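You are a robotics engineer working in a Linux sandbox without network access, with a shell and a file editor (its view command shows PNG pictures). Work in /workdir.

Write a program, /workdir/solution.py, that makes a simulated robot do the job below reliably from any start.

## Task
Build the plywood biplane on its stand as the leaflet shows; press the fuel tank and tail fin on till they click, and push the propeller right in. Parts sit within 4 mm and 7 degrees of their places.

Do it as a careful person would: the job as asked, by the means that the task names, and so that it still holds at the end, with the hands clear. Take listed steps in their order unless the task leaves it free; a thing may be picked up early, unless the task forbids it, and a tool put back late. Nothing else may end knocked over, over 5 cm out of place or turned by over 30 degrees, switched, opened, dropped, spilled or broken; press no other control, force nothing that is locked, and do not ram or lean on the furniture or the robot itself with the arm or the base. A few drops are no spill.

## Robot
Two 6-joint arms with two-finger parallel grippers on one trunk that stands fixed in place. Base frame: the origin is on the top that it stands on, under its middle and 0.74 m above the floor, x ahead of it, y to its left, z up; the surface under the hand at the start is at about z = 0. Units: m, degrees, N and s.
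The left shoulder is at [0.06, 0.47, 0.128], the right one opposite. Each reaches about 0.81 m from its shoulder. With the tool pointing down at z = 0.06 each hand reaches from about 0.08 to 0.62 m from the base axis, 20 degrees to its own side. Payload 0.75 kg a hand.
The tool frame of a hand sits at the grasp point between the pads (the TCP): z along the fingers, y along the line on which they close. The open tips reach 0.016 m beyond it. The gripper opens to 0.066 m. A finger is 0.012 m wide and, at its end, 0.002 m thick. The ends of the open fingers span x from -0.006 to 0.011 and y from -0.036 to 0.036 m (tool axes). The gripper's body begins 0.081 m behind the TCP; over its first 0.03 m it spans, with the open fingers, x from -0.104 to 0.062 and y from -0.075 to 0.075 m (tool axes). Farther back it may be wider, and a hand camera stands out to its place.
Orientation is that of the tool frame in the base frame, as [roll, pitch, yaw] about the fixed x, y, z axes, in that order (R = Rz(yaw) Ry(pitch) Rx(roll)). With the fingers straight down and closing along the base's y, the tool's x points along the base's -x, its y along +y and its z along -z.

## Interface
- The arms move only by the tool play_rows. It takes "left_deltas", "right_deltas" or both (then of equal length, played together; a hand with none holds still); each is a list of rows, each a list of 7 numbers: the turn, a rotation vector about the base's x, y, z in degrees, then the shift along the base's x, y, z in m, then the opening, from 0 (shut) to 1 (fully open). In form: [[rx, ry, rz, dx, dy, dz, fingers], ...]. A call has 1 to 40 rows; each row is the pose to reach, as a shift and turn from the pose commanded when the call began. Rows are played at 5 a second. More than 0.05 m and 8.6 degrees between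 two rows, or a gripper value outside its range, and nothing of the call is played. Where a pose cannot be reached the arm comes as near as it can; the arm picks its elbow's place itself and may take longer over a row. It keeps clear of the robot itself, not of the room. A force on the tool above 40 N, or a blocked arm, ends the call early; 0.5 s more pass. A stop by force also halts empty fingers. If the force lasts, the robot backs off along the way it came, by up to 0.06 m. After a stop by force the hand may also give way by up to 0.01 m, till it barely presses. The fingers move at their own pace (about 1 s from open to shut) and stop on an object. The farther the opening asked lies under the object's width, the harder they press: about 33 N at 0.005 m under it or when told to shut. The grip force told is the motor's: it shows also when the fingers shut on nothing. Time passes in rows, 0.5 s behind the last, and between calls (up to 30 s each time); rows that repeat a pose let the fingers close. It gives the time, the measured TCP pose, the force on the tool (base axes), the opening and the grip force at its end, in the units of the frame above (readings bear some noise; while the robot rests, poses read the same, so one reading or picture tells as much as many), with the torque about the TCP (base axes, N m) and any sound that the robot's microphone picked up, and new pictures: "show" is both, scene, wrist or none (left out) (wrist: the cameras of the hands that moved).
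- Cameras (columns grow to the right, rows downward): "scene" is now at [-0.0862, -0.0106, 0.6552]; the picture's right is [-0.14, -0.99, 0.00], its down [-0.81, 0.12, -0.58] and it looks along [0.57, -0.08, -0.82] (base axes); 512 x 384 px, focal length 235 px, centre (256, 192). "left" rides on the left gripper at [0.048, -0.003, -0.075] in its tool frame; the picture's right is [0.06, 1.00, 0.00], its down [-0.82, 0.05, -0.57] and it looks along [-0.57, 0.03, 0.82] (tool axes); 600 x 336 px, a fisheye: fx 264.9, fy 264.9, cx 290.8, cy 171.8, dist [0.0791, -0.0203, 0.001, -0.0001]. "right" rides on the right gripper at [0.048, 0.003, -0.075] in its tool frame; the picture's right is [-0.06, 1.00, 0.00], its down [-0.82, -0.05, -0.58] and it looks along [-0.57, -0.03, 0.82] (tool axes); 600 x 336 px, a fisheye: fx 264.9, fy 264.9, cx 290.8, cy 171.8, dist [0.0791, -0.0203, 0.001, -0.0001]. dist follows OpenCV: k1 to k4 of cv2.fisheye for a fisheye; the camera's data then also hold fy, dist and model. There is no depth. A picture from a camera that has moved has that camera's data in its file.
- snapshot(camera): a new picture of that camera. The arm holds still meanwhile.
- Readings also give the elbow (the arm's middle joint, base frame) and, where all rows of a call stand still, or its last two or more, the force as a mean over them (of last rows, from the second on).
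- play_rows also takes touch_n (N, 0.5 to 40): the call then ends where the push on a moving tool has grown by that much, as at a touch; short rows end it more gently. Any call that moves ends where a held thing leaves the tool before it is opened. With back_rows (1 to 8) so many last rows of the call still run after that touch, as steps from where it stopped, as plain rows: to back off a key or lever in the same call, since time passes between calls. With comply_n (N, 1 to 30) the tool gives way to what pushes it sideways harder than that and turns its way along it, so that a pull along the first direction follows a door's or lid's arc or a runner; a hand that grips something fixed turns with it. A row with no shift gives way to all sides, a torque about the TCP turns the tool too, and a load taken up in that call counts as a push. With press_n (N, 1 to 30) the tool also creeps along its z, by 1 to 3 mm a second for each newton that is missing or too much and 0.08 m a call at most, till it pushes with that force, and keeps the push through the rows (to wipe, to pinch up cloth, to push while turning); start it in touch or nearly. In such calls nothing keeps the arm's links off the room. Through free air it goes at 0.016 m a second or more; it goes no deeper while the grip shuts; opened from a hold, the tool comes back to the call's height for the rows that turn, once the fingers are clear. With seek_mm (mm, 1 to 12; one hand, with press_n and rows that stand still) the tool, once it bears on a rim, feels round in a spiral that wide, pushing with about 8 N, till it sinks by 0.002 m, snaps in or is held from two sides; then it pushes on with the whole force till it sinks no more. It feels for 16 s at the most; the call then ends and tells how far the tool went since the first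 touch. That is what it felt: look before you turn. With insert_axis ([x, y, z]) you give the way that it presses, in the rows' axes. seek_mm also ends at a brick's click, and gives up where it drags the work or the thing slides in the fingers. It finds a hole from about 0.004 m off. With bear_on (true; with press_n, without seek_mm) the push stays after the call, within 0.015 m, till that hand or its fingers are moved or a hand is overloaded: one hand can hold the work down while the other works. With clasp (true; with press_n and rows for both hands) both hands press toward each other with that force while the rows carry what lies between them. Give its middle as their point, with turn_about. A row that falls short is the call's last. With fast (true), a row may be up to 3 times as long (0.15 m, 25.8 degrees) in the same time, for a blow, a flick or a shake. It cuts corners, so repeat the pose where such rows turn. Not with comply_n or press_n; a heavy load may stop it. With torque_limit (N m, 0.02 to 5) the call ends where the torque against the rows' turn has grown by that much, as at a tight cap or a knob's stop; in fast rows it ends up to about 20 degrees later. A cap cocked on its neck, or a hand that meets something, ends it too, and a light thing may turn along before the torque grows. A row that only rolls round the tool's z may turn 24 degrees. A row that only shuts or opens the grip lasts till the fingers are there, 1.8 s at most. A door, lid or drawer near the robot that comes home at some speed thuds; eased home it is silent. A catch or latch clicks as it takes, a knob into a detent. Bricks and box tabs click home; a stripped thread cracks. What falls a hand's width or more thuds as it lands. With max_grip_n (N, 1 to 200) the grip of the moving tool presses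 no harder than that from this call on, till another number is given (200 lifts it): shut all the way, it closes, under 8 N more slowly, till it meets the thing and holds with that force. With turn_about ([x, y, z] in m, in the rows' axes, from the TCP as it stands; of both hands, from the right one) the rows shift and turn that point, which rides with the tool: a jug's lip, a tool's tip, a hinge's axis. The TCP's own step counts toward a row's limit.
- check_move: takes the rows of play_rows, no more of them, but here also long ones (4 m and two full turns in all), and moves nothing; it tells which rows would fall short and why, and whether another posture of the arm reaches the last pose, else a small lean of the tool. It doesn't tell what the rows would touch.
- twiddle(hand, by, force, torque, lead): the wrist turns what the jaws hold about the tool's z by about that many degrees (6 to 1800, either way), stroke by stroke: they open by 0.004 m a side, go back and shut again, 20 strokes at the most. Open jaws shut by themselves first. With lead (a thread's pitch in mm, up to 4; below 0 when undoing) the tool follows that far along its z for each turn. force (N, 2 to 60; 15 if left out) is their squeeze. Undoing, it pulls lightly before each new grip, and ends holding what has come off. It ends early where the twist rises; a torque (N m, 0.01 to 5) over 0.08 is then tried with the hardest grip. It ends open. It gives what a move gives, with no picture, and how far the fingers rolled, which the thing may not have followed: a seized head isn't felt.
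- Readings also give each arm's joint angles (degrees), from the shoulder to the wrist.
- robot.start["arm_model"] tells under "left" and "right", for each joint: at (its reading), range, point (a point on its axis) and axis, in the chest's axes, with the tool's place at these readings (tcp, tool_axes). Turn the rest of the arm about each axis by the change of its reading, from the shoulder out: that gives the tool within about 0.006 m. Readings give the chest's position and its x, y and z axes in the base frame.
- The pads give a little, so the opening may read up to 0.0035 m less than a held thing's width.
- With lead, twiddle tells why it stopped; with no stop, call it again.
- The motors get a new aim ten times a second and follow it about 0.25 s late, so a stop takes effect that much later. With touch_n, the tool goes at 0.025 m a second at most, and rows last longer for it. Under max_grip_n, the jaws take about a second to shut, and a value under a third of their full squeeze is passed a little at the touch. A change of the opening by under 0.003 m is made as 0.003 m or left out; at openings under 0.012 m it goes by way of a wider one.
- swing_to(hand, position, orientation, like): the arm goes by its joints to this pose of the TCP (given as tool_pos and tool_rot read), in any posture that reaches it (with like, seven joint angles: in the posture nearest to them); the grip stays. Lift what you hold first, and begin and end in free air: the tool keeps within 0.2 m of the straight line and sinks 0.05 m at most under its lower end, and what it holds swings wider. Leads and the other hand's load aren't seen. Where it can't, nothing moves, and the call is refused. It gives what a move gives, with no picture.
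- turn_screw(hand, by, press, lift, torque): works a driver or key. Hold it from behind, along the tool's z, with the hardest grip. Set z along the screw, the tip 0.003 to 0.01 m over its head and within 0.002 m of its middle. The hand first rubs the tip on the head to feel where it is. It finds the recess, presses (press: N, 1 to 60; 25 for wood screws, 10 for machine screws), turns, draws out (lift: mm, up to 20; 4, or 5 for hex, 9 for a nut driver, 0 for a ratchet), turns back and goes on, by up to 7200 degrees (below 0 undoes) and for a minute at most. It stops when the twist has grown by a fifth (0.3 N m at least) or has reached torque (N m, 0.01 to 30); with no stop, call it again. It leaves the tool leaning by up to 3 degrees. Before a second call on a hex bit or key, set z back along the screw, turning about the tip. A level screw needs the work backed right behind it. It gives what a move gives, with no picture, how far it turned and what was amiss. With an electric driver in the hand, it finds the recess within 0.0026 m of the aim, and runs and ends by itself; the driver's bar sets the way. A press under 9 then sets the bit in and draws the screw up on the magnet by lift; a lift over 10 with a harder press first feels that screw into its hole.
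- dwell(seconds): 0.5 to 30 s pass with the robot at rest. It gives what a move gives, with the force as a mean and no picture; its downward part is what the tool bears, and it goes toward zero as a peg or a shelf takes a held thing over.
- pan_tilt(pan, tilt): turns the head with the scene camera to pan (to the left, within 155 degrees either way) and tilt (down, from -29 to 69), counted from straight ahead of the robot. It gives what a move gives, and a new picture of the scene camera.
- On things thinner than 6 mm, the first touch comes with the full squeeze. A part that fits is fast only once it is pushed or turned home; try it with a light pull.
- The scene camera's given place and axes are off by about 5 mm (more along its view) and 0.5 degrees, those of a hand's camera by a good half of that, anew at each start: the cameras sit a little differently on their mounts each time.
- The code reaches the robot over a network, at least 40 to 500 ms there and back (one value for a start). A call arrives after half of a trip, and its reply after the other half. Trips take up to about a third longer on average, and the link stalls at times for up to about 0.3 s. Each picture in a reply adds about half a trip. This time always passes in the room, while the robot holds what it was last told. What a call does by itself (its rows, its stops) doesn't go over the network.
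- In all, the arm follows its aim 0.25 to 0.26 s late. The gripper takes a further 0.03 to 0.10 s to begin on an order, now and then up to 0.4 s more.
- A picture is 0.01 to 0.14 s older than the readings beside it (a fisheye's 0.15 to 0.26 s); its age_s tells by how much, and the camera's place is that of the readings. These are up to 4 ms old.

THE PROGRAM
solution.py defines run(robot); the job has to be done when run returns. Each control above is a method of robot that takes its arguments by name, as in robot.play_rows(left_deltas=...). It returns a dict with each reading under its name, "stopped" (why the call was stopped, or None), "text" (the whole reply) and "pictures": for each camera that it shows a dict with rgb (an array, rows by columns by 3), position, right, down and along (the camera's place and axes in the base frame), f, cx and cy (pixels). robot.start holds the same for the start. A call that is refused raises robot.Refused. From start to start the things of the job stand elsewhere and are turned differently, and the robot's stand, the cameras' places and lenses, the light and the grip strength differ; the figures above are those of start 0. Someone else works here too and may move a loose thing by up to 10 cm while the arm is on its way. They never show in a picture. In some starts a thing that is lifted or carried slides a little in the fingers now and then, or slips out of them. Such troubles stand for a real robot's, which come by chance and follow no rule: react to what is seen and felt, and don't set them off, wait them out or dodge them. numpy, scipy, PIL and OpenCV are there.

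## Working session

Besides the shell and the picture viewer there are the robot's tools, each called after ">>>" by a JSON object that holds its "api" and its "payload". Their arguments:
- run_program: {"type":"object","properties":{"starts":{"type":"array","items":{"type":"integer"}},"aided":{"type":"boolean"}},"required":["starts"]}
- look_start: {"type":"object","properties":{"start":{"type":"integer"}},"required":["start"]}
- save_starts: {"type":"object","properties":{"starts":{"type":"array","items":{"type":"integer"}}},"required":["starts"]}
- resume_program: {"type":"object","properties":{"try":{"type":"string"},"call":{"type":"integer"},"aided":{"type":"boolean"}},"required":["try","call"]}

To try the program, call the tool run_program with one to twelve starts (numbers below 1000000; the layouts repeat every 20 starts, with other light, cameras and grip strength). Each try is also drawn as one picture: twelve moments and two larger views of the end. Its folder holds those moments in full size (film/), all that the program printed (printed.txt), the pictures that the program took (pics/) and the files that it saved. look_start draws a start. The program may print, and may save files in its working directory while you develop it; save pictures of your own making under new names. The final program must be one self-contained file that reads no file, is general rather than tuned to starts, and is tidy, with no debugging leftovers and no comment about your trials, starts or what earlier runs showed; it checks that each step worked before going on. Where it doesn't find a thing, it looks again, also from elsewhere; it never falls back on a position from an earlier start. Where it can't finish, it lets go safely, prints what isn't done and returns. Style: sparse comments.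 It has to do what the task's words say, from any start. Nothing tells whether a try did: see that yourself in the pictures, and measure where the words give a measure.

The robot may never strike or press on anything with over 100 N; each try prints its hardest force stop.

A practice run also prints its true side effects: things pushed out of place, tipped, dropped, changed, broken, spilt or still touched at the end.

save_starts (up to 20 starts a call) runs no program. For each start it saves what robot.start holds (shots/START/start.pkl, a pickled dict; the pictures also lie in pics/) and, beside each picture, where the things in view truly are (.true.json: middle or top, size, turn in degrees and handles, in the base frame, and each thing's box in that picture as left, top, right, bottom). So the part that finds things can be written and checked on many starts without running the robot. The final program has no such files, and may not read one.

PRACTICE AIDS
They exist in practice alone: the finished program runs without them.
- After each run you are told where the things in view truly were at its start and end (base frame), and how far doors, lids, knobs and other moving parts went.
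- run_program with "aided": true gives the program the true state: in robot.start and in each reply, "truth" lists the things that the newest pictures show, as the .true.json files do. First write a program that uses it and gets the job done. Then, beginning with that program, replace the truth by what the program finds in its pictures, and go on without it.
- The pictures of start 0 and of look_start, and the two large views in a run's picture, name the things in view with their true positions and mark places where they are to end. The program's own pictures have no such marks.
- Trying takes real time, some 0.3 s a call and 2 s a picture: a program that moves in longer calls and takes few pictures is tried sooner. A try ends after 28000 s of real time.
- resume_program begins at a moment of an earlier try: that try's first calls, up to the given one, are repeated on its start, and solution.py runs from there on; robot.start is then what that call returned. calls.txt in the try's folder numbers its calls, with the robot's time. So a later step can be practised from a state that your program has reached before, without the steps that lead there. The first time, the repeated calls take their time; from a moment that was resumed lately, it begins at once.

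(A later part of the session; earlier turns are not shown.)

```bash
cd /workdir; cat src/i_job.py
```

```text
from h_find import *
# ---------------------------------------------------------------- the job

LOOSENESS = spread(np.array([.2, .2, .3]), np.array([.5, 1.1, .6]))


class Fitting:
    """Joins a held part to its bearer: one corner of the joint goes in first and feels for the walls.

    A stage is the corner's place (x, y and height in mm from the joint's entry), the tilt and the push (N).
    """

    def __init__(self, job, arm, thing, corner):
        self.job, self.rig, self.arm, self.thing, self.part, self.corner = job, job.rig, arm, thing, PARTS[thing.name], corner
        self.axes, self.tip = self.part.mouth[:3, :3], apply(self.part.mouth, np.r_[corner * self.part.size / 2, 0])
        self.inward, self.depth = corner * (1 if self.part.male else -1), self.part.depth / MM
        self.stage, self.entered, self.fixed = np.r_[self.place(), 0, 0, 0, 0], False, None
        # The stand slides under a firm push from the front, and the lower wing dips under a strut.
        self.firmness = .35 if thing is job.propeller else 1
        self.lean, self.dip = (1.25 if corner[0] * thing.place[0, 3] > 0 else .8, 1.5) if thing in job.struts else (1, 0)

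    def tool(self, stage):
        goal = self.job.goal(self.thing, self.entered) if self.fixed is None else self.job.stand.pose() @ self.fixed
        shift = self.axes @ (stage[:3] * MM + self.part.depth * Z)
        return goal @ pose(p=shift) @ tilted(self.part, self.corner, stage[3] * self.lean) @ inv(self.thing.T)

    def place(self):
        return ((apply(inv(self.job.goal(self.thing)) @ self.thing.pose(), self.tip) - self.tip) @ self.axes - self.part.depth * Z) / MM

    def go(self, place, tilt, push=(0, 0, 0), rows=8, tail=4):
        stage = np.r_[place, tilt, push]
        stages = np.linspace(self.stage, stage, rows + 1)[1:]
        pushes = self.firmness * stages[:, 4:] @ (self.job.goal(self.thing)[:3, :3] @ self.axes).T
        self.rig.follow(self.arm, [self.tool(s) for s in stages], apply(self.thing.T, self.tip), pushes, tail)
        self.stage = stage

    def push(self, force, rows=8, tail=4):
        self.go([0, 0, -self.depth], 0, -force * Z, rows, tail)

    def look(self, touched=True):
        bearer = self.job.bearer(self.thing)
        self.job.watch(self.arm, self.thing, touched, bearer)
        if not (bearer.seen or self.job.stand.seen):
            raise Trouble('the %s is not where it should be' % bearer.name)
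        return self.place()

    def hover(self):
        rig, arm, aside = self.rig, self.arm, -2.6 * self.inward
        self.stage = np.r_[aside, 14, 1, 0, 0, 0]
        if norm(self.place()) > 40:
            rig.travel(arm, self.tool(self.stage + [0, 0, 20, 0, 0, 0, 0]))
            self.look(False)
        rig.glide(arm, self.tool(self.stage), tail=4)
        self.look(False)
        self.stage[2] = 4
        for _ in range(3):
            rig.settle(arm, self.tool(self.stage), MM, apply(self.thing.T, self.tip), 1)
            if abs(self.look(False)[:2] - aside).max() < 1.3:
                break

    def enter(self):
        self.hover()
        if self.dip:
            self.fixed = inv(self.job.stand.pose()) @ self.job.goal(self.thing)
        self.go(np.r_[self.stage[:2], -.5 - self.dip], 1, -2 * Z)
        beyond = np.full(2, .6)
        for rows in (12, 6, 6, 6):
            self.go(np.r_[beyond * self.inward, -1 - self.dip], 1, np.r_[.2 * self.inward, -2], rows)
            place = self.look()
            short = -place[:2] * self.inward
            if place[2] < (-2.3 if short.max() < .7 else -3.4) or short.min() < -2:
                break
            beyond += np.clip(short + .8, 0, 2)
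        self.stage[:3], self.fixed = place, None
        return place[2] < -2.2

    def slide(self):
        x, y, z = self.stage[:3]
        self.go([x / 2, y / 2, z - .5], 0, np.r_[.1 * self.inward, -2], rows=10)
        height = self.look()[2] + self.depth
        self.entered = True
        if self.thing is self.job.upper_wing and height < self.depth - 1:
            # Lifted clear, the struts stand upright again.
            self.go([0, 0, 10 - self.depth], 0, rows=5, tail=8)
            self.look()
            self.go([0, 0, 5 - self.depth], 0, -Z, rows=6, tail=6)
            return self.look()[2] + self.depth < 9
        for force in (2.5, 4, 6):
            if height < (3.3 if self.thing.name in SNAPPING else 1) or height > self.depth - 1:
                break
            self.stage[2] = height - self.depth
            self.push(force, 6 + int(height), 6)
            height = self.look()[2] + self.depth
        return height < min(4, self.depth / 2)

    def withdraw(self):
        """Draws the part out; if its bearer comes along, puts both back."""
        self.go([0, 0, 10], 0, rows=10 - int(self.place()[2]) // 2)
        if self.look()[2] > 0:
            return True
        self.entered = True
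        self.push(2.5, 20, 6)
        return False

    def finish(self):
        job, thing = self.job, self.thing
        if thing.name in SNAPPING and self.place()[2] + self.depth < 5:
            for force in (11, 17, 24):
                if not job.clicked(thing):
                    self.push(force)
            self.push(1)
        if thing is job.propeller:
            self.push(2.5)
        else:
            self.rig.glide(self.arm, self.arm.pose(), tail=6)
        job.leave(thing)
        job.release(self.arm)
        job.watch(self.arm, thing, True, job.bearer(thing))


class Job(Finder):
    def __init__(self, robot):
        super().__init__(Rig(robot))
        self.stand, self.done, self.tried, self.attempt = self.furniture['stand'], [], [], 0
        _, self.lower_wing, self.fuselage, *self.struts, self.upper_wing, _, _, _, self.propeller = self.parts
        self.stand.place = pose()
        for thing in self.parts:
            thing.place, thing.clicks, thing.stuck = PARTS[thing.name].place.copy(), np.inf, False
        self.struts[1].place[0, 3] *= -1

    def bearer(self, thing):
        return next(t for t in [self.stand] + self.parts if t.name == PARTS[thing.name].on)

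    def goal(self, thing, upright=False):
        """Where a part belongs: on its bearer as that stands, or as it would stand if nothing tilted it."""
        bearer = self.lower_wing if upright and thing is self.upper_wing else self.bearer(thing)
        T = bearer.pose()
        if upright and bearer is not self.stand:
            mouth = PARTS[bearer.name].mouth
            G = self.goal(bearer, True) @ mouth
            T = G @ pose(rz(rotvec((inv(G) @ T @ mouth)[:3, :3])[2])) @ inv(mouth)
        return T @ inv(bearer.place) @ thing.place

    def foresee(self, thing):
        """A planner for the time when the parts before this one are in their places."""
        k, S = self.parts.index(thing), self.stand.pose()
        obstacles = self.world.bodies(*self.parts[:k + 1], *self.rig.arms) + [(p.shape, S @ p.place) for p in self.parts[:k]]
        return Planner(self.rig, thing, S @ thing.place, obstacles)

    def misfit(self, thing):
        """How far a part's joint is aside, short of home and turned; the propeller's spin is told apart."""
        mouth = PARTS[thing.name].mouth
        d = between(pose(), inv(self.goal(thing) @ mouth) @ thing.pose() @ mouth)
        return norm(d[:2]), d[2], norm(d[3:5] if thing is self.propeller else d[3:]), abs(d[5])

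    def joined(self, thing):
        aside, short, turned, _ = self.misfit(thing)
        return aside < 4 * MM and -4 * MM < short < PARTS[thing.name].depth - MM and turned < 12 * DEG

    def home(self, thing, tolerance, angle=5 * DEG):
        return thing.seen and self.joined(thing) and self.misfit(thing)[1] < tolerance and self.misfit(thing)[2] < angle

    def clicked(self, thing):
        return thing.name in SNAPPING and self.rig.clicks > thing.clicks

    def shaken(self):
        self.stand.loosen(spread(np.array([1, 1, .01]), np.array([.02, .02, .5])))
        for thing in self.done:
            thing.relax(inv(thing.parent.place) @ thing.place, LOOSENESS, .7)

    def watch(self, arm, thing, touched=False, *others):
        """Looks at a part in the hand, or about to be, and at the model."""
        if touched:
            self.shaken()
        if thing is arm.held:
            if arm.empty():
                raise Trouble('the %s has slipped out' % thing.name)
            thing.loosen(spread(.3, .6) if touched else spread(.1, .2), arm.pose() @ pose(p=PAD))
        self.rig.look(arm, thing, self.stand, *others)
        if not thing.seen:
            raise Trouble('the %s is not where it should be' % thing.name)

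    # ------------------------------------------------------------ handling

    def take(self, arm, thing, grip):
        rig = self.rig

        def target(back=0.):
            return backed(thing.pose() @ grip.T, back)

        self.tried.append((arm, grip))
        if thing.parent not in rig.arms:
            rig.park(rig.other(arm))
        rig.fingers(arm, grip.opening)
        rig.travel(arm, target(.05))
        self.watch(arm, thing)
        rig.glide(arm, target(.024), tail=4)
        self.watch(arm, thing)
        rig.settle(arm, target(), 1.2 * MM, tries=2)
        rig.fingers(arm, 0)
        if abs(arm.width + 1.5 * MM - grip.width) > (3.5 + grip.askew / 4) * MM:
            thing.found = thing.parent is not None or self.attempt % 2 == 0
            raise Trouble('the fingers did not close on the %s' % thing.name)
        thing.attach(arm)
        thing.loosen(*thing.doubt())
        thing.loosen(spread(1.5, 2 + X * grip.askew * .6), arm.pose() @ pose(p=PAD))
        arm.held, arm.grip, thing.stuck = thing, grip, False
        self.world.constrain(about(-apply(target(), PAD))[:3].T.dot(arm.pose()[:3, 1])[None] @ (thing.jacobian() - arm.jacobian()),
                             -apply(thing.T @ grip.T, PAD)[1:2], np.eye(1) * (.4 * MM) ** 2)

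    def choose(self, thing, to_fit=True):
        """The arm and grip to pick a part up with. One that lies in a corner is dragged out first."""
        for tight in (False, False, True):
            planner = Planner(self.rig, thing, self.goal(thing))
            picks = planner.picks(tight, self.tried)
            if picks:
                plan = to_fit and planner.plan(picks)[1]
                return plan[0][:2] if plan else picks[0][1:]
            if not tight and thing.parent is None:
                self.drag(thing)
        raise Trouble('no way to pick the %s up' % thing.name)

    def drag(self, thing):
        """Slides a loose part with the fingertips to where there is more room round it, if there is such a place."""
        rig, T, others = self.rig, thing.pose(), self.world.bodies(thing, *self.rig.arms) + FIXTURES
        point = np.r_[thing.centre()[:2], apply(T, thing.shape.corners)[:, 2].max()]
        arm, P, tip = self.poking(point, [unit(a * [1, 1, 0]) for a in T[:3, :3].T[::-1] if abs(a[2]) < .7][:2], 0)

        def room(way, limit, bodies=others + GUARDS):
            return gap([(thing.shape, shifted(T, way))], bodies, limit)

        def cramp(way):
            return .15 * norm(way) - min(3 * room(way, .04), room(way + .06 * Z, .1), room(way + .12 * Z, .1))

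        def free(way):
            return arm and all(room(w, .004, others) > room(0 * Z, .004, others) - .5 * MM and strain(arm, [shifted(P, w)]) < np.inf
                               and rig.room(arm, ik(arm.side, shifted(P, w)), others, .004, 0) > 0 for w in np.linspace(0, way, 10))

        ways = [0 * Z] + [rz(angle * DEG) @ X * length for angle in range(0, 360, 20) for length in (.03, .06, .09)]
        way = next(filter(free, sorted(ways, key=cramp)), 0 * Z)
        if not way.any():
            return
        for _ in range(4):
            P = shifted(P, -gap(hand(P, 0), thing.bodies(), .004) * Z)
        touch = inv(T) @ P
        self.approach(arm, thing, lambda height: shifted(thing.pose() @ touch, height * Z), tip, 0)
        P, shares = shifted(thing.pose() @ touch, -1.5 * MM * Z), np.r_[np.zeros(6), np.linspace(0, 1, int(norm(way) / .003))]
        rig.follow(arm, [shifted(P, way * share) for share in shares], tip, [-3 * Z] * len(shares), 4)
        rig.glide(arm, shifted(P, way + .03 * Z))
        thing.found = False
        if not self.search_at(thing, point + way, []):
            self.search(thing)

    def pick(self, thing, to_fit=True):
        arm, grip = self.choose(thing, to_fit)
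        self.take(arm, thing, grip)
        self.retreat(arm)
        self.watch(arm, thing)

    def release(self, arm):
        arm.held = None
        self.rig.fingers(arm, arm.width + 13 * MM)
        self.rig.glide(arm, backed(arm.pose(), .04))

    def retreat(self, arm):
        """Draws a hand, with what it holds, back from what is near."""
        rig, thing = self.rig, arm.held
        if thing:
            way = self.goal(thing)[:3, :3] @ PARTS[thing.name].out if self.joined(thing) else Z
            return rig.glide(arm, shifted(arm.pose(), .04 * way))
        if arm.opening == 0 and arm.width > 2 * MM:
            rig.fingers(arm, arm.width + 13 * MM)
        if rig.room(arm, arm.q + arm.bias, self.world.bodies(arm), .02) < .015:
            rig.glide(arm, backed(arm.pose(), .04))

    def leave(self, thing):
        """Notes that a part is left on its joint, down which it may slide."""
        short, part = self.misfit(thing)[1], PARTS[thing.name]
        thing.attach(self.bearer(thing))
        thing.T = shifted(thing.T, -max(short, 0) / 2 * part.out * part.out[2] - min(short, 0) * part.out)
        thing.loosen(spread(.4 + Z * (1 + abs(short) / MM / 2), 1.5 + Z * 5 * (thing is self.propeller)), thing.pose() @ part.mouth)

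    def put_down(self, arm):
        """Lays a held part on a free spot of the table, turned so that it can be fitted from there."""
        rig, thing, options = self.rig, arm.held, []
        others, R, planner = self.world.bodies(arm, thing), thing.pose()[:3, :3], self.foresee(thing)
        shunned = np.array([apply(self.stand.pose(), self.upper_wing.place[:3, 3]), *SHOULDER.values()])[:, :2]

        def effort(T):
            crowding = 40 * np.maximum([.18, .24, .24] - norm(shunned - apply(T, thing.shape.mid)[:2], axis=1), 0).sum()
            return strain(arm, [T @ inv(thing.T)]) + 2 * (T @ inv(thing.T))[2, 2] + crowding + 2 * norm(between(thing.pose(), T)[:3])

        def free(T, margin):
            return (effort(T) < np.inf and gap([(thing.shape, T)], others + FIXTURES, margin) >= margin
                    and rig.room(arm, ik(arm.side, T @ inv(thing.T)), others, .002, arm.width + .013) > 0)

        def prospect(T):
            planner.start = T
            return min(planner.plan(planner.picks(False))[0], 20)

        for margin in (.04, .015):
            for up, yaw in itertools.product([*rests(thing.name), R[2]], range(0, 360, 30)) if not options else ():
                level = rz(yaw * DEG) @ upright(R @ up) @ R
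                height, tipping = 2 * MM - (thing.shape.corners @ level[2]).min(), all(up @ rest < .99 for rest in rests(thing.name))
                spots = [pose(level, (x, y, height)) for x in np.arange(.12, .46, .055) for y in np.arange(-.33, .34, .055)]
                options += [(effort(T) + 20 * tipping, T) for T in itertools.islice((T for T in sorted(spots, key=effort) if free(T, margin)), 1)]
        if not options:
            raise Trouble('no place to lay the %s down' % thing.name)
        T = min(sorted(options, key=lambda o: o[0])[:10], key=lambda o: o[0] + prospect(o[1]))[1] @ inv(thing.T)
        rig.travel(arm, shifted(T, .03 * Z))
        rig.glide(arm, T, tail=6)
        thing.attach(None)
        thing.loosen(spread(3, 5))
        self.release(arm)

    def move_aside(self, thing):
        if thing.parent not in self.rig.arms:
            self.locate(thing)
            self.pick(thing, False)
        self.put_down(thing.parent)
        self.locate(thing)

    def make_room(self):
        """Moves loose parts aside that the growing model would put out of reach."""
        for thing in self.parts[len(self.done) + 1:]:
            near = thing.found and thing.parent is None and norm(thing.centre() - self.stand.centre()) < .25
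            if near and not self.foresee(thing).picks(False):
                self.persist(self.move_aside, thing)

    def fetch(self, thing):
        """Gets a part into the hand that can fit it."""
        rig = self.rig
        for _ in range(5):
            if thing.parent not in rig.arms:
                self.pick(thing)
            giver = thing.parent
            plan = Planner(rig, thing, self.goal(thing)).plan([(0, giver, Grip(inv(thing.T), giver.grip.width, giver.grip.cost))])[1]
            if not plan:
                self.move_aside(thing)
            elif len(plan) == 1:
                return giver
            else:
                arm, grip, meeting = plan[1]
                rig.travel(giver, meeting @ inv(thing.T))
                self.watch(giver, thing)
                self.take(arm, thing, grip)
                rig.glide(giver, giver.pose(), tail=6)
                self.release(giver)
                rig.park(giver)
                self.watch(arm, thing)
        raise Trouble('no grip to fit the %s with' % thing.name)

    # ------------------------------------------------------------ building

    def seat(self, arm, thing):
        planner = Planner(self.rig, thing, self.goal(thing))
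        alike = planner.best_seating(arm, Grip(inv(thing.T), arm.grip.width, 0))[1]
        thing.attach(arm, inv(alike))
        corners = planner.corners(arm, Grip(inv(thing.T), arm.grip.width, 0), self.goal(thing))
        for _, corner in (corners * 5)[:5]:
            fitting = Fitting(self, arm, thing, corner)
            if fitting.enter() and fitting.slide() or not fitting.withdraw():
                return fitting.finish()
        raise Trouble('the %s does not go on' % thing.name)

    def poking(self, point, axes, width):
        """An arm, and a pose in which its fingertips, open along one of the axes, can press down on a point."""
        options, obstacles = [], self.world.bodies(*self.rig.arms)
        for arm, axis, sign, lean in itertools.product(self.rig.arms, axes, (1, -1), range(-45, 46, 15)):
            approach = turn(axis * lean * DEG) @ -Z
            R = np.c_[np.cross(axis * sign, approach), axis * sign, approach]
            tip = np.array([4 - 4.9 * np.sign(round(R[2, 0], 2)), 0, 16]) * MM
            T = pose(R, point - R @ tip)
            options.append((strain(arm, [T, shifted(T, .03 * Z)]) + abs(lean) / 15, arm, T, tip))
        for cost, arm, T, tip in sorted(options, key=lambda o: o[0]):
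            if cost < np.inf and all(self.rig.room(arm, ik(arm.side, shifted(T, up * Z)), obstacles, .004, width) > .002 for up in (.004, .03)):
                return arm, T, tip
        return None, None, None

    def approach(self, arm, thing, target, tip, width):
        """Brings the fingertips to rest just above their target on a part."""
        rig = self.rig
        rig.park(rig.other(arm))
        rig.travel(arm, target(.03))
        self.watch(arm, thing, True)
        rig.fingers(arm, width)
        rig.glide(arm, target(.008), tail=4)
        rig.look(arm, thing)
        rig.settle(arm, target(.003), MM, tip, 2)

    def press(self, thing, forces):
        """Presses a part down with the fingertips, harder each time, till it clicks."""
        rig, (point, axes, width) = self.rig, PARTS[thing.name].spot
        point, width = np.array(point) * MM, width * MM
        arm, T, tip = self.poking(apply(thing.pose(), point), [self.stand.pose()[:3, :3] @ axis for axis in axes], width)

        def target(height=0.):
            return shifted(T, apply(thing.pose(), point) - apply(T, tip) + height * Z)

        if not arm:
            raise Trouble('no way to press on the %s' % thing.name)
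        self.approach(arm, thing, target, tip, width)
        for before, force in zip([0, *forces], forces):
            rig.follow(arm, [target()] * 8, tip, np.outer(np.linspace(before, force, 8), -Z), 4)
            if self.clicked(thing):
                break
        rig.follow(arm, [target()] * 8, tip, np.outer(np.linspace(force, 0, 8), -Z), 0)
        rig.glide(arm, target(.03))
        self.shaken()
        self.leave(thing)
        self.inspect(thing, self.bearer(thing))

    def bed_down(self, thing):
        if not self.home(thing, 1.5 * MM):
            self.inspect(thing, self.bearer(thing))
        if thing.seen and self.joined(thing) and not self.home(thing, 1.5 * MM):
            self.press(thing, (6,))
        return self.home(thing, 2.3 * MM)

    def snap_on(self, thing):
        for forces in ((12, 19, 26), (22, 27)):
            if not self.clicked(thing) and thing.seen and self.joined(thing):
                self.press(thing, forces)
        return self.clicked(thing) or self.home(thing, MM)

    def push_in(self, thing):
        """Grips the propeller again where it sits till it is level and right in."""
        for tries_left in (2, 1, 0):
            self.inspect(thing, self.fuselage, side=-self.stand.pose()[:3, 1])
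            if not (tries_left and thing.seen and self.joined(thing)) or self.home(thing, 1.2 * MM) and self.misfit(thing)[3] < 5 * DEG:
                return self.home(thing, 2.3 * MM, 7 * DEG)
            arm, grip = self.choose(thing)
            self.take(arm, thing, grip)
            self.watch(arm, thing, True, self.fuselage)
            fitting = Fitting(self, arm, thing, CORNERS[0])
            self.rig.glide(arm, fitting.tool(fitting.stage), speed=.008)
            fitting.push(2.5)
            fitting.look()
            fitting.finish()

    def fit(self, thing):
        if thing.parent in self.rig.arms:
            self.regain(thing)
        if not self.clicked(thing):
            if thing.parent not in self.rig.arms:
                self.locate(thing)
            if thing.parent is not self.bearer(thing) or thing.stuck or not self.joined(thing):
                self.seat(self.fetch(thing), thing)
        if not (self.snap_on if thing.name in SNAPPING else self.push_in if thing is self.propeller else self.bed_down)(thing):
            thing.stuck = True
            raise Trouble('the %s is not home' % thing.name)
        thing.relax(inv(thing.parent.place) @ thing.place, LOOSENESS, .5)
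        self.done.append(thing)

    def level(self, fuselage):
        """Presses the fuselage down if a strut has tipped the wing under it."""
        if abs((inv(self.stand.pose()) @ self.lower_wing.pose())[2, 0]) > np.sin(2.5 * DEG):
            self.press(fuselage, (6,))

    def audit(self, thing):
        """Strikes a fitted part off the list if no look finds it in its place."""
        visited = []
        while not (self.home(thing, 3 * MM, 7 * DEG) and thing.fit.support > .6):
            if len(visited) == 3:
                return self.done.remove(thing)
            self.inspect(thing, self.bearer(thing), visited=visited)

    def build(self, last=10):
        for _ in range(2 * len(self.parts)):
            thing = next((t for t in self.parts[:last] if t not in self.done), None)
            if thing is None:
                break
            if thing in self.struts and self.upper_wing in self.done:
                self.done.remove(self.upper_wing)
                self.persist(self.move_aside, self.upper_wing)
            if thing in (self.lower_wing, self.upper_wing):
                self.make_room()
            thing.clicks = self.rig.clicks
            self.persist(self.fit, thing)
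            if thing in self.struts:
                self.persist(self.level, self.fuselage)
            if thing in (*self.struts, self.upper_wing):
                for strut in [t for t in self.struts if t in self.done]:
                    self.persist(self.audit, strut)
        for thing in self.done[::-1]:
            self.persist(self.audit, thing)

    # ------------------------------------------------------------ mishaps

    def persist(self, action, thing, attempts=10):
        self.tried = []
        for self.attempt in range(attempts):
            try:
                if self.attempt:
                    self.recover(thing)
                return action(thing)
            except (Trouble, self.rig.robot.Refused, np.linalg.LinAlgError) as trouble:
                print(trouble)
        raise Trouble('giving up on the %s' % thing.name)

    def recover(self, thing):
        """Finds out what the hands still hold, and gets them clear."""
        rig = self.rig
        rig.call('dwell', seconds=1)
        holders = [arm for arm in rig.arms if arm.held and not arm.empty() and not self.clicked(thing)]
        for arm in rig.arms:
            arm.held = thing if arm in holders and (arm is thing.parent or thing.parent not in holders) else None
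            if arm.held and arm is not thing.parent:
                thing.attach(arm)
        if thing.parent in rig.arms and not holders:
            if self.joined(thing) or self.clicked(thing):
                self.leave(thing)
            else:
                thing.attach(None)
                thing.found = False
        for arm in sorted(rig.arms, key=lambda arm: arm.held is not None):
            if arm.held is None or rig.room(arm, arm.q + arm.bias, self.world.bodies(arm, thing), .03, load=(thing.shape, thing.T)) < .03:
                self.retreat(arm)
        if holders:
            self.look_over()

    def regain(self, thing):
        """Sees how a part lies in the hand; if that fails, or after several mishaps, lays it down."""
        arm = thing.parent
        thing.loosen(*thing.doubt())
        self.rig.look(arm, thing)
        if self.attempt % 3 == 0 or not thing.seen:
            self.put_down(arm)

    def let_go(self, thing):
        if not self.attempt:
            self.recover(thing)
        if thing.parent in self.rig.arms:
            self.put_down(thing.parent)

    def wind_up(self):
        """Lays down what is still held and takes the hands away."""
        for thing in self.parts:
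            if thing.parent in self.rig.arms:
                with contextlib.suppress(Trouble):
                    self.persist(self.let_go, thing, 3)
        with contextlib.suppress(Trouble):
            self.persist(lambda _: self.clear_view(), self.propeller, 3)


def run(robot):
    job = Job(robot)
    try:
        job.persist(lambda _: job.survey(), job.parts[0], 3)
        job.build()
    except Trouble as trouble:
        print(trouble)
    job.wind_up()
    missing = [thing.name for thing in job.parts if thing not in job.done]
    print('Not done: ' + ', '.join(missing) if missing else 'The biplane is built.')
```

```bash
cd /workdir; cat src/a_kin.py src/b_geo.py src/c_parts.py
```

```text
"""Builds the plywood biplane on its stand.

The edges of known shapes are fitted to the pictures; one filter holds the poses of all things and the
errors of the arms. Grips, hand-overs and paths are planned on that model.
"""
import contextlib
import functools
import itertools

import cv2
import numpy as np
from scipy.spatial import ConvexHull
from scipy.spatial.transform import Rotation

MM, DEG = 1e-3, np.pi / 180
X, Y, Z = np.eye(3)
norm = np.linalg.norm


class Trouble(Exception):
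    pass


# ---------------------------------------------------------------- poses and arm kinematics

def rx(a):
    c, s = np.cos(a), np.sin(a)
    return np.array([[1, 0, 0], [0, c, -s], [0, s, c]])


def ry(a):
    c, s = np.cos(a), np.sin(a)
    return np.array([[c, 0, s], [0, 1, 0], [-s, 0, c]])


def rz(a):
    c, s = np.cos(a), np.sin(a)
    return np.array([[c, -s, 0], [s, c, 0], [0, 0, 1]])


def turn(w):
    return Rotation.from_rotvec(w).as_matrix()


def rotvec(R):
    return Rotation.from_matrix(R).as_rotvec()


def skew(v):
    return np.array([[0, -v[2], v[1]], [v[2], 0, -v[0]], [-v[1], v[0], 0]])


def unit(v):
    return v / (norm(v) + 1e-12)


def pose(R=None, p=(0, 0, 0)):
    T = np.eye(4)
    T[:3, 3] = p
    if R is not None:
        T[:3, :3] = R
    return T


def inv(T):
    return pose(T[:3, :3].T, -T[:3, 3] @ T[:3, :3])


def apply(T, p):
    return p @ T[:3, :3].T + T[:3, 3]


def shifted(T, d):
    return pose(T[:3, :3], T[:3, 3] + d)


def nudged(T, x):
    return pose(turn(x[3:]) @ T[:3, :3], T[:3, 3] + x[:3])


def between(A, B):
    """The shift and turn that lead from A to B."""
    return np.r_[B[:3, 3] - A[:3, 3], rotvec(B[:3, :3] @ A[:3, :3].T)]


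def about(p):
    """Takes a small shift and turn about p to the same motion about the origin."""
    A = np.eye(6)
    A[:3, 3:] = skew(p)
    return A


def spread(shift, angle):
    """A covariance from standard deviations in mm and degrees."""
    return np.diag(np.r_[np.ones(3) * shift * MM, np.ones(3) * angle * DEG] ** 2)


SHOULDER = {'left': np.array([.06, .47, .128]), 'right': np.array([.06, -.47, .128])}
UPPER_ARM, FOREARM, WRIST_TO_TCP = np.array([.05955, 0, .3]), .3, .1998
LOWEST, HIGHEST = np.array([-130, -75, 21, -165, 10, -165]) * DEG, np.array([130, 66, 160, 165, 120, 165]) * DEG
DOWN = np.diag([-1., 1, -1])


def chain(side, q):
    """The tool's pose, and a point on each joint's axis with its direction."""
    s = SHOULDER[side]
    R0 = rz(q[0])
    elbow = s + R0 @ ry(q[1]) @ UPPER_ARM
    R2 = R0 @ ry(q[1] + q[2])
    wrist = elbow + R2[:, 2] * FOREARM
    R4 = R2 @ rz(q[3]) @ ry(q[4])
    T = pose(R4 @ rz(q[5]), wrist + R4[:, 2] * WRIST_TO_TCP)
    return T, np.array([s, s, elbow, wrist, wrist, wrist]), np.array([Z, R0[:, 1], R0[:, 1], R2[:, 2], R4[:, 1], R4[:, 2]])


def fk(side, q):
    return chain(side, q)[0]


def ik(side, T):
    """Joint angles for a pose; beyond its reach the arm is stretched."""
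    d = T[:3, 3] - T[:3, 2] * WRIST_TO_TCP - SHOULDER[side]
    upper, offset = norm(UPPER_ARM), np.arctan2(UPPER_ARM[0], UPPER_ARM[2])
    bend = np.arccos(min(max((d @ d - upper ** 2 - FOREARM ** 2) / (2 * upper * FOREARM), -1), 1))
    q0 = np.arctan2(d[1], d[0])
    q1 = np.arctan2(np.hypot(d[0], d[1]), d[2]) - np.arctan2(FOREARM * np.sin(bend), upper + FOREARM * np.cos(bend)) - offset
    M = (rz(q0) @ ry(q1 + bend + offset)).T @ T[:3, :3]
    return np.array([q0, q1, bend + offset, np.arctan2(M[1, 2], M[0, 2]),
                     np.arctan2(np.hypot(M[0, 2], M[1, 2]), M[2, 2]), np.arctan2(M[2, 1], -M[2, 0])])


def gravity_torques(side, q):
    T, points, axes = chain(side, q)
    masses = [(1, .9, points[1] * .25 + points[2] * .75), (2, .7, points[2] * .4 + points[3] * .6),
              (5, .8, points[3] + T[:3, 2] * .09 - T[:3, 0] * .01)]
    return sum((np.cross(c - points, -9.81 * m * Z) * axes).sum(1) * (np.arange(6) <= j) for j, m, c in masses)
from a_kin import *
# ---------------------------------------------------------------- shapes

# name: colour when lit from above beside the mat's, and the range of its shades
COLOURS = {'mat': ((109, 135, 112), .45, 1.35), 'edge': ((128, 86, 56), .3, 1.6), 'ply': ((208, 182, 138), .33, 1.5),
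           'grey': ((165, 157, 150), .5, 1.45), 'green': ((112, 175, 104), .35, 1.4), 'yellow': ((212, 159, 48), .55, 1.5),
           'red': ((159, 53, 42), .4, 1.5), 'white': ((232, 224, 212), .42, 1.5), 'blue': ((74, 118, 172), .25, 1.5),
           'dark': ((66, 61, 58), .15, 1.6), 'brass': ((150, 112, 45), .3, 1.8)}
MATERIALS = list(COLOURS)
MAT, DARK, GREY, WHITE = map(MATERIALS.index, ('mat', 'dark', 'grey', 'white'))


class Prism:
    """An outline with holes (in mm), drawn out along an axis. Quiet ones only hide and block."""

    def __init__(self, axis, lo, hi, rings, cap, side='edge', quiet=False):
        self.order = {'x': [1, 2, 0], 'y': [0, 2, 1], 'z': [0, 1, 2]}[axis]
        self.back, self.quiet, self.rings = np.argsort(self.order), quiet, []
        for k, ring in enumerate(rings):
            p = np.array(ring, float) * MM
            area = np.sum(p[:, 0] * np.roll(p[:, 1], -1) - p[:, 1] * np.roll(p[:, 0], -1))
            self.rings.append(p if (area > 0) == (k == 0) else p[::-1])
        self.a = np.vstack(self.rings)
        self.e = np.vstack([np.roll(p, -1, 0) - p for p in self.rings])
        self.n = np.c_[self.e[:, ::-1] * [1, -1] / norm(self.e, axis=1)[:, None], np.zeros(len(self.e))]
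        self.span = np.array([[*self.a.min(0), lo * MM], [*self.a.max(0), hi * MM]])
        self.box = self.span[:, self.back]
        self.normals = np.vstack([self.n, -Z, Z])[:, self.back]
        self.materials = np.array([MATERIALS.index(m) for m in [side] * len(self.n) + [cap] * 2])

    def inside(self, p):
        y = p[:, 1:2] - self.a[:, 1]
        crossed = (y >= 0) != (y >= self.e[:, 1])
        return (crossed & (p[:, :1] < self.a[:, 0] + y * self.e[:, 0] / (self.e[:, 1] + 1e-15))).sum(1) % 2 == 1

    def hit(self, o, d):
        """Distance and face for rays from o along d."""
        o, d = o[self.order], d[:, self.order] + 1e-12
        near, far = np.sort((self.span[:, 2:] - o[2]) / d[:, 2], axis=0)
        w = self.a - o[:2]
        facing = d[:, :1] * self.e[:, 1] - d[:, 1:2] * self.e[:, 0] + 1e-18
        t = (w[:, 0] * self.e[:, 1] - w[:, 1] * self.e[:, 0]) / facing
        u = (w[:, 0] * d[:, 1:2] - w[:, 1] * d[:, :1]) / facing
        t[(facing > 0) | (u < 0) | (u > 1) | (t < np.maximum(near, 0)[:, None]) | (t > far[:, None])] = np.inf
        cap = (near > 0) & self.inside(o[:2] + d[:, :2] * near[:, None])
        return np.where(cap, near, t.min(1)), np.where(cap, len(self.n) + (d[:, 2] < 0), t.argmin(1))

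    def distance(self, p):
        p = p[:, self.order]
        w = p[:, None, :2] - self.a
        u = np.clip((w * self.e).sum(2) / (self.e ** 2).sum(1), 0, 1)
        flat = np.sqrt(((w - u[..., None] * self.e) ** 2).sum(2).min(1)) * np.where(self.inside(p), -1, 1)
        along = np.maximum(self.span[0, 2] - p[:, 2], p[:, 2] - self.span[1, 2])
        return np.hypot(np.maximum(flat, 0), np.maximum(along, 0)) + np.minimum(np.maximum(flat, along), 0)

    def edges(self):
        """Rows of start, end and the normals of the two faces that meet there."""
        rows, k, (lo, hi) = [], 0, self.span[:, 2]
        for ring in self.rings:
            n = self.n[k:k + len(ring)]
            k += len(ring)
            for i, (p, q) in enumerate(zip(ring, np.roll(ring, -1, 0))):
                rows += [[[*p, lo], [*q, lo], n[i], -Z], [[*p, hi], [*q, hi], n[i], Z], [[*p, lo], [*p, hi], n[i], n[i - 1]]]
        return np.array(rows)[:, :, self.back]


class Hull:
    """The convex body round some points (in mm)."""

    def __init__(self, points, material, quiet=True):
        self.hull, self.quiet = ConvexHull(np.array(points, float) * MM), quiet
        planes = np.unique(self.hull.equations.round(7), axis=0)
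        self.normals, self.offsets = planes[:, :3], planes[:, 3]
        self.materials = np.full(len(planes), MATERIALS.index(material))
        self.box = np.array([self.hull.min_bound, self.hull.max_bound])

    def hit(self, o, d):
        facing = d @ self.normals.T + 1e-15
        t = -(self.normals @ o + self.offsets) / facing
        enter, leave = np.where(facing < 0, t, -np.inf), np.where(facing > 0, t, np.inf).min(1)
        near = enter.max(1)
        return np.where((near > 0) & (near < leave), near, np.inf), enter.argmax(1)

    def distance(self, p):
        return (p @ self.normals.T + self.offsets).max(1)

    def edges(self):
        h, n = self.hull, self.hull.equations[:, :3]
        return np.array([[*h.points[np.delete(h.simplices[i], k)], n[i], n[j]]
                         for i, row in enumerate(h.neighbors) for k, j in enumerate(row) if i < j and n[i] @ n[j] < .9999])


def along_edges(lines, step):
    length = norm(lines[:, 1] - lines[:, 0], axis=1)
    count = np.maximum(np.round(length / step), 1).astype(int)
    which = np.repeat(np.arange(len(count)), count)
    u = np.concatenate([(np.arange(c) + .5) / c for c in count])[:, None]
    return which, lines[which, 0] * (1 - u) + lines[which, 1] * u, (length / count)[which]


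class Shape:
    def __init__(self, *pieces, step=4 * MM):
        self.pieces = pieces
        self.boxes = np.array([p.box for p in pieces])
        self.lo, self.hi = self.boxes[:, 0].min(0), self.boxes[:, 1].max(0)
        self.mid, self.radius = (self.lo + self.hi) / 2, norm(self.hi - self.lo) / 2
        self.materials, self.area = np.unique(np.concatenate([p.materials for p in pieces])), np.prod(np.sort(self.hi - self.lo)[1:])
        lines = np.vstack([p.edges() for p in pieces])
        self.corners = np.unique(lines[:, :2].reshape(-1, 3), axis=0)
        self.skin = np.vstack([self.corners, along_edges(lines[norm(lines[:, 1] - lines[:, 0], axis=1) > step * 1.2], step)[1]])
        shown = np.concatenate([np.full(len(p.edges()), not p.quiet) for p in pieces])
        self.lines = lines[shown] if shown.any() else lines[:1]
        self.line, self.p, self.gap = along_edges(self.lines, 1.2 * MM)
        a, b, self.n1, self.n2 = self.lines[self.line].transpose(1, 0, 2)
        self.t = (b - a) / norm(b - a, axis=1)[:, None]
        self.crease = (self.n1 * self.n2).sum(1) < .75

    def nearest(self, p, limit):
        """The least distance of the points, if it is under the limit."""
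        p = p[((p > self.lo - limit) & (p < self.hi + limit)).all(1)]
        for piece in self.pieces if len(p) else ():
            near = p[((p > piece.box[0] - max(limit, 0)) & (p < piece.box[1] + max(limit, 0))).all(1)]
            if len(near):
                limit = min(limit, piece.distance(near).min())
        return limit


def gap(first, second, limit):
    """The least distance between two lists of (shape, pose), if it is under the limit."""
    for a, A in first:
        centre = apply(A, a.mid)
        for b, B in second:
            local = (centre - B[:3, 3]) @ B[:3, :3]
            if norm(np.maximum(np.maximum(b.lo - local, local - b.hi), 0)) < a.radius + limit:
                M = inv(B) @ A
                limit = a.nearest(apply(inv(M), b.skin), b.nearest(apply(M, a.skin), limit))
    return limit


def cast(bodies, o, d, floor=True):
    """First hits of rays on (shape, pose) pairs or the table: distance, body, face, material, normal."""
    t = np.where((d[:, 2] < -1e-3) & floor, -o[2] / np.minimum(d[:, 2], -1e-3), 9.)
    body, face, material = np.full(len(d), -1), np.zeros(len(d), int), np.full(len(d), MAT)
    normal = np.tile(Z, (len(d), 1))
    for i, (shape, T) in enumerate(bodies):
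        c = apply(T, shape.mid) - o
        some = np.flatnonzero(c @ c - np.maximum(d @ c, 0) ** 2 < shape.radius ** 2)
        if not len(some):
            continue
        start, way = (o - T[:3, 3]) @ T[:3, :3], d[some] @ T[:3, :3]
        over = np.ascontiguousarray(1 / (way.T + 1e-12))
        for j, piece in enumerate(shape.pieces):
            t0, t1 = (piece.box - start)[..., None] * over
            k = np.flatnonzero(np.maximum(np.minimum(t0, t1).max(0), 0) < np.minimum(np.maximum(t0, t1).min(0), t[some]) + 1e-9)
            if len(k):
                far, f = piece.hit(start, way[k])
                first = far < t[some[k]]
                k, f = some[k[first]], f[first]
                t[k], body[k], face[k] = far[first], i, (i + 1) * 10000 + j * 100 + f
                material[k], normal[k] = piece.materials[f], piece.normals[f] @ T[:3, :3].T
    return t, body, face, material, normal
from b_geo import *
# ---------------------------------------------------------------- the kit (mm; x along the span, y to the tail, z up)

def rect(w, h, x=0, y=0):
    return [(x - w / 2, y - h / 2), (x + w / 2, y - h / 2), (x + w / 2, y + h / 2), (x - w / 2, y + h / 2)]


def rounded(w, h, r, y=0, steps=3):
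    return [(sx * (w / 2 - r) + r * np.cos(a), y + sy * (h / 2 - r) + r * np.sin(a))
            for k, (sx, sy) in enumerate([(1, 1), (-1, 1), (-1, -1), (1, -1)]) for a in (k + np.arange(steps + 1) / steps) * np.pi / 2]


def disc(r, steps, y):
    return [(r * np.cos(a), y + r * np.sin(a)) for a in np.arange(steps) * 2 * np.pi / steps]


def mirrored(half):
    return half + [(-x, y) for x, y in half[::-1] if x]


def tab(a, b, top):
    return [(a, top - 1.25), (a + 1.25, top), (b - 1.25, top), (b, top - 1.25)]


def block(x, y, z, material='dark'):
    return Hull([(a, b, c) for a in x for b in y for c in z], material)


def wing(span, chord, corner, colour):
    slots = [rect(SLOT, 20), rect(SLOT, 26, 78), rect(SLOT, 26, -78)]
    return Shape(Prism('z', 0, 6, [rounded(span, chord, corner), *slots], colour))


def finger(sign):
    blade = [(x, sign * y, z) for x, y, z in [(-.9, 0, 16), (8.9, 0, 16), (8.9, 2, 16), (-.9, 2, 16),
                                              (-19.6, 5.2, -37), (20.8, 5.2, -37), (20.8, 20.4, -37), (-19.6, 20.4, -37)]]
    knuckle = [(x, sign * y, z) for x, z in [(-19, -37), (22, -37), (29, -43), (30, -52), (25, -60), (22, -82), (-22, -82), (-26, -58)] for y in (5.5, 24)]
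    shape = Shape(Hull(blade, 'dark', quiet=False), Hull(knuckle, 'dark'))
    shape.crease[:] = False
    return shape


SLOT = 6.3
BLADE = [(0, 0), (5, 1.35), (8.3, 4), (22, 2), (38, 5), (42, 10), (38, 15), (22, 18), (8.3, 16), (5, 18.65), (0, 20)]
SHAPES = {
    'stand': Shape(Prism('z', 1.8, 20, [rounded(124, 184, 14), rect(24.2, SLOT, 0, -26)], 'green'),
                   Prism('x', -6, 6, [[(60, 20), (82, 20), (77, 82), (65, 82)]], 'green')),
    'wing board': Shape(Prism('z', 0, 16, [rounded(260, 200, 6)], 'grey')),
    'fuselage board': Shape(Prism('z', 0, 16, [rounded(250, 190, 6), rect(24, 6, -66, -48), rect(6, 26, 16.5, -46), rect(6, 26, 54.5, -46)], 'grey'),
                            Prism('x', 76, 90, [[(-40, 16), (-20, 16), (-20, 50), (-26, 50), (-26, 40), (-34, 40), (-34, 50), (-40, 50)]], 'ply', quiet=True),
                            block((93, 105), (-36, -24), (16, 33), 'ply'), block((-54, -34), (49, 55), (16, 29), 'ply'),
                            block((45, 61), (44, 60), (16, 33), 'ply')),
    'leaflet': Shape(Prism('x', -210, 210, [[(-96, 0), (96, 0), (70, 265), (60, 265)]], 'white', 'white'), step=15 * MM),
    'undercarriage': Shape(
        Prism('y', -3, 3, [mirrored([(12, 0), (12, 12), (17, 12), (17, 23), (38, 23), (38, 33), (13.4, 46)]), [(-15.4, 31), (15.4, 31), (0, 40.3)]], 'ply'),
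        Prism('z', 46, 52, [rounded(30, 36, 3.2, steps=2)], 'ply'),
        Prism('x', -3, 3, [[(-10, 52), *tab(-10, 10, 71), (10, 52)]], 'ply'),
        *[Prism('x', x, x + 6, [disc(15, 20, 28)], 'dark', 'dark') for x in (38, -44)],
        *[Prism('x', x, x + 2, [disc(5, 8, 28)], 'red', quiet=True) for x in (44, -46)]),
    'lower wing': wing(204, 42, 17, 'yellow'),
    'upper wing': wing(240, 48, 20.5, 'red'),
    'fuselage': Shape(
        Prism('x', -9.25, 9.25, [[(-83.5, 28.7), (-72.8, 34.7), (-2.9, 34.7), (1.1, 25.7), (17.1, 25.7), (21.1, 32.7), (49.2, 25.7), (83.2, 25.7),
                                  (83.2, 16), (58, 16), (1.5, 0), (-61.5, 0), (-74.8, 2), (-83.5, 9.8)]], 'red'),
        Prism('x', -3, 3, [[(-50.5, 34.7), (-45, 51.9), (-38.9, 51.9), *tab(-38.9, -18.9, 70), (-18.9, 51.9), (-12.8, 51.9), (-7.2, 34.7)]], 'ply'),
        Prism('x', -3, 3, [[(60.1, 25.7), *tab(60.1, 76.1, 43.7), (76.1, 25.7)]], 'ply')),
    'strut': Shape(Prism('x', -3, 3, [mirrored([(11.8, 0), (13, 1.2), (13, 6), (18, 6), (18, 16.5), (6, 32), (18, 47.5), (18, 58), (13, 58), (13, 62.8), (11.8, 64)]),
                                      [(-10, 51.8), (10, 51.8), (0, 37)], [(-10, 12.2), (10, 12.2), (0, 27)]], 'ply')),
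    'tailplane': Shape(Prism('z', 0, 6, [mirrored([(9.2, -17), (40, -1), (44, 7), (40, 17)]), rect(SLOT, 16)], 'yellow')),
    'tank': Shape(Prism('z', 0, 12.8, [rounded(20, 36, 6.5), rect(SLOT, 20)], 'blue', 'blue')),
    'fin': Shape(Prism('z', 0, 12.9, [rounded(16, 28, 3, -1.2, 2), rect(SLOT, 16, 0, -1.2)], 'white', 'white'),
                 Prism('x', -3, 3, [[(-13.9, 12.9), (1.9, 41), (10.9, 42.8), (15.8, 35.8), (12.7, 12.9)]], 'white', 'white')),
    'propeller': Shape(Prism('y', -11.5, -5.5, [mirrored(BLADE)], 'edge'), Prism('y', -5.5, 17, [disc(2.8, 12, 10)], 'brass', 'brass'),
                       Hull([(x, y, z) for r, y in ((8, -11.5), (7, -14), (3, -17.5)) for x, z in disc(r, 10, 10)], 'red')),
}
FINGERS, PAD = (finger(1), finger(-1)), np.array([4, 0, 12]) * MM
PALM = Shape(block((-26, 26), (-76, 76), (-112, -81)), block((-30, 30), (-30, 30), (-200, -112)),
             block((-105, -26), (-26, 26), (-135, -72)), block((26, 63), (-14, 14), (-95, -76)), step=8 * MM)
```

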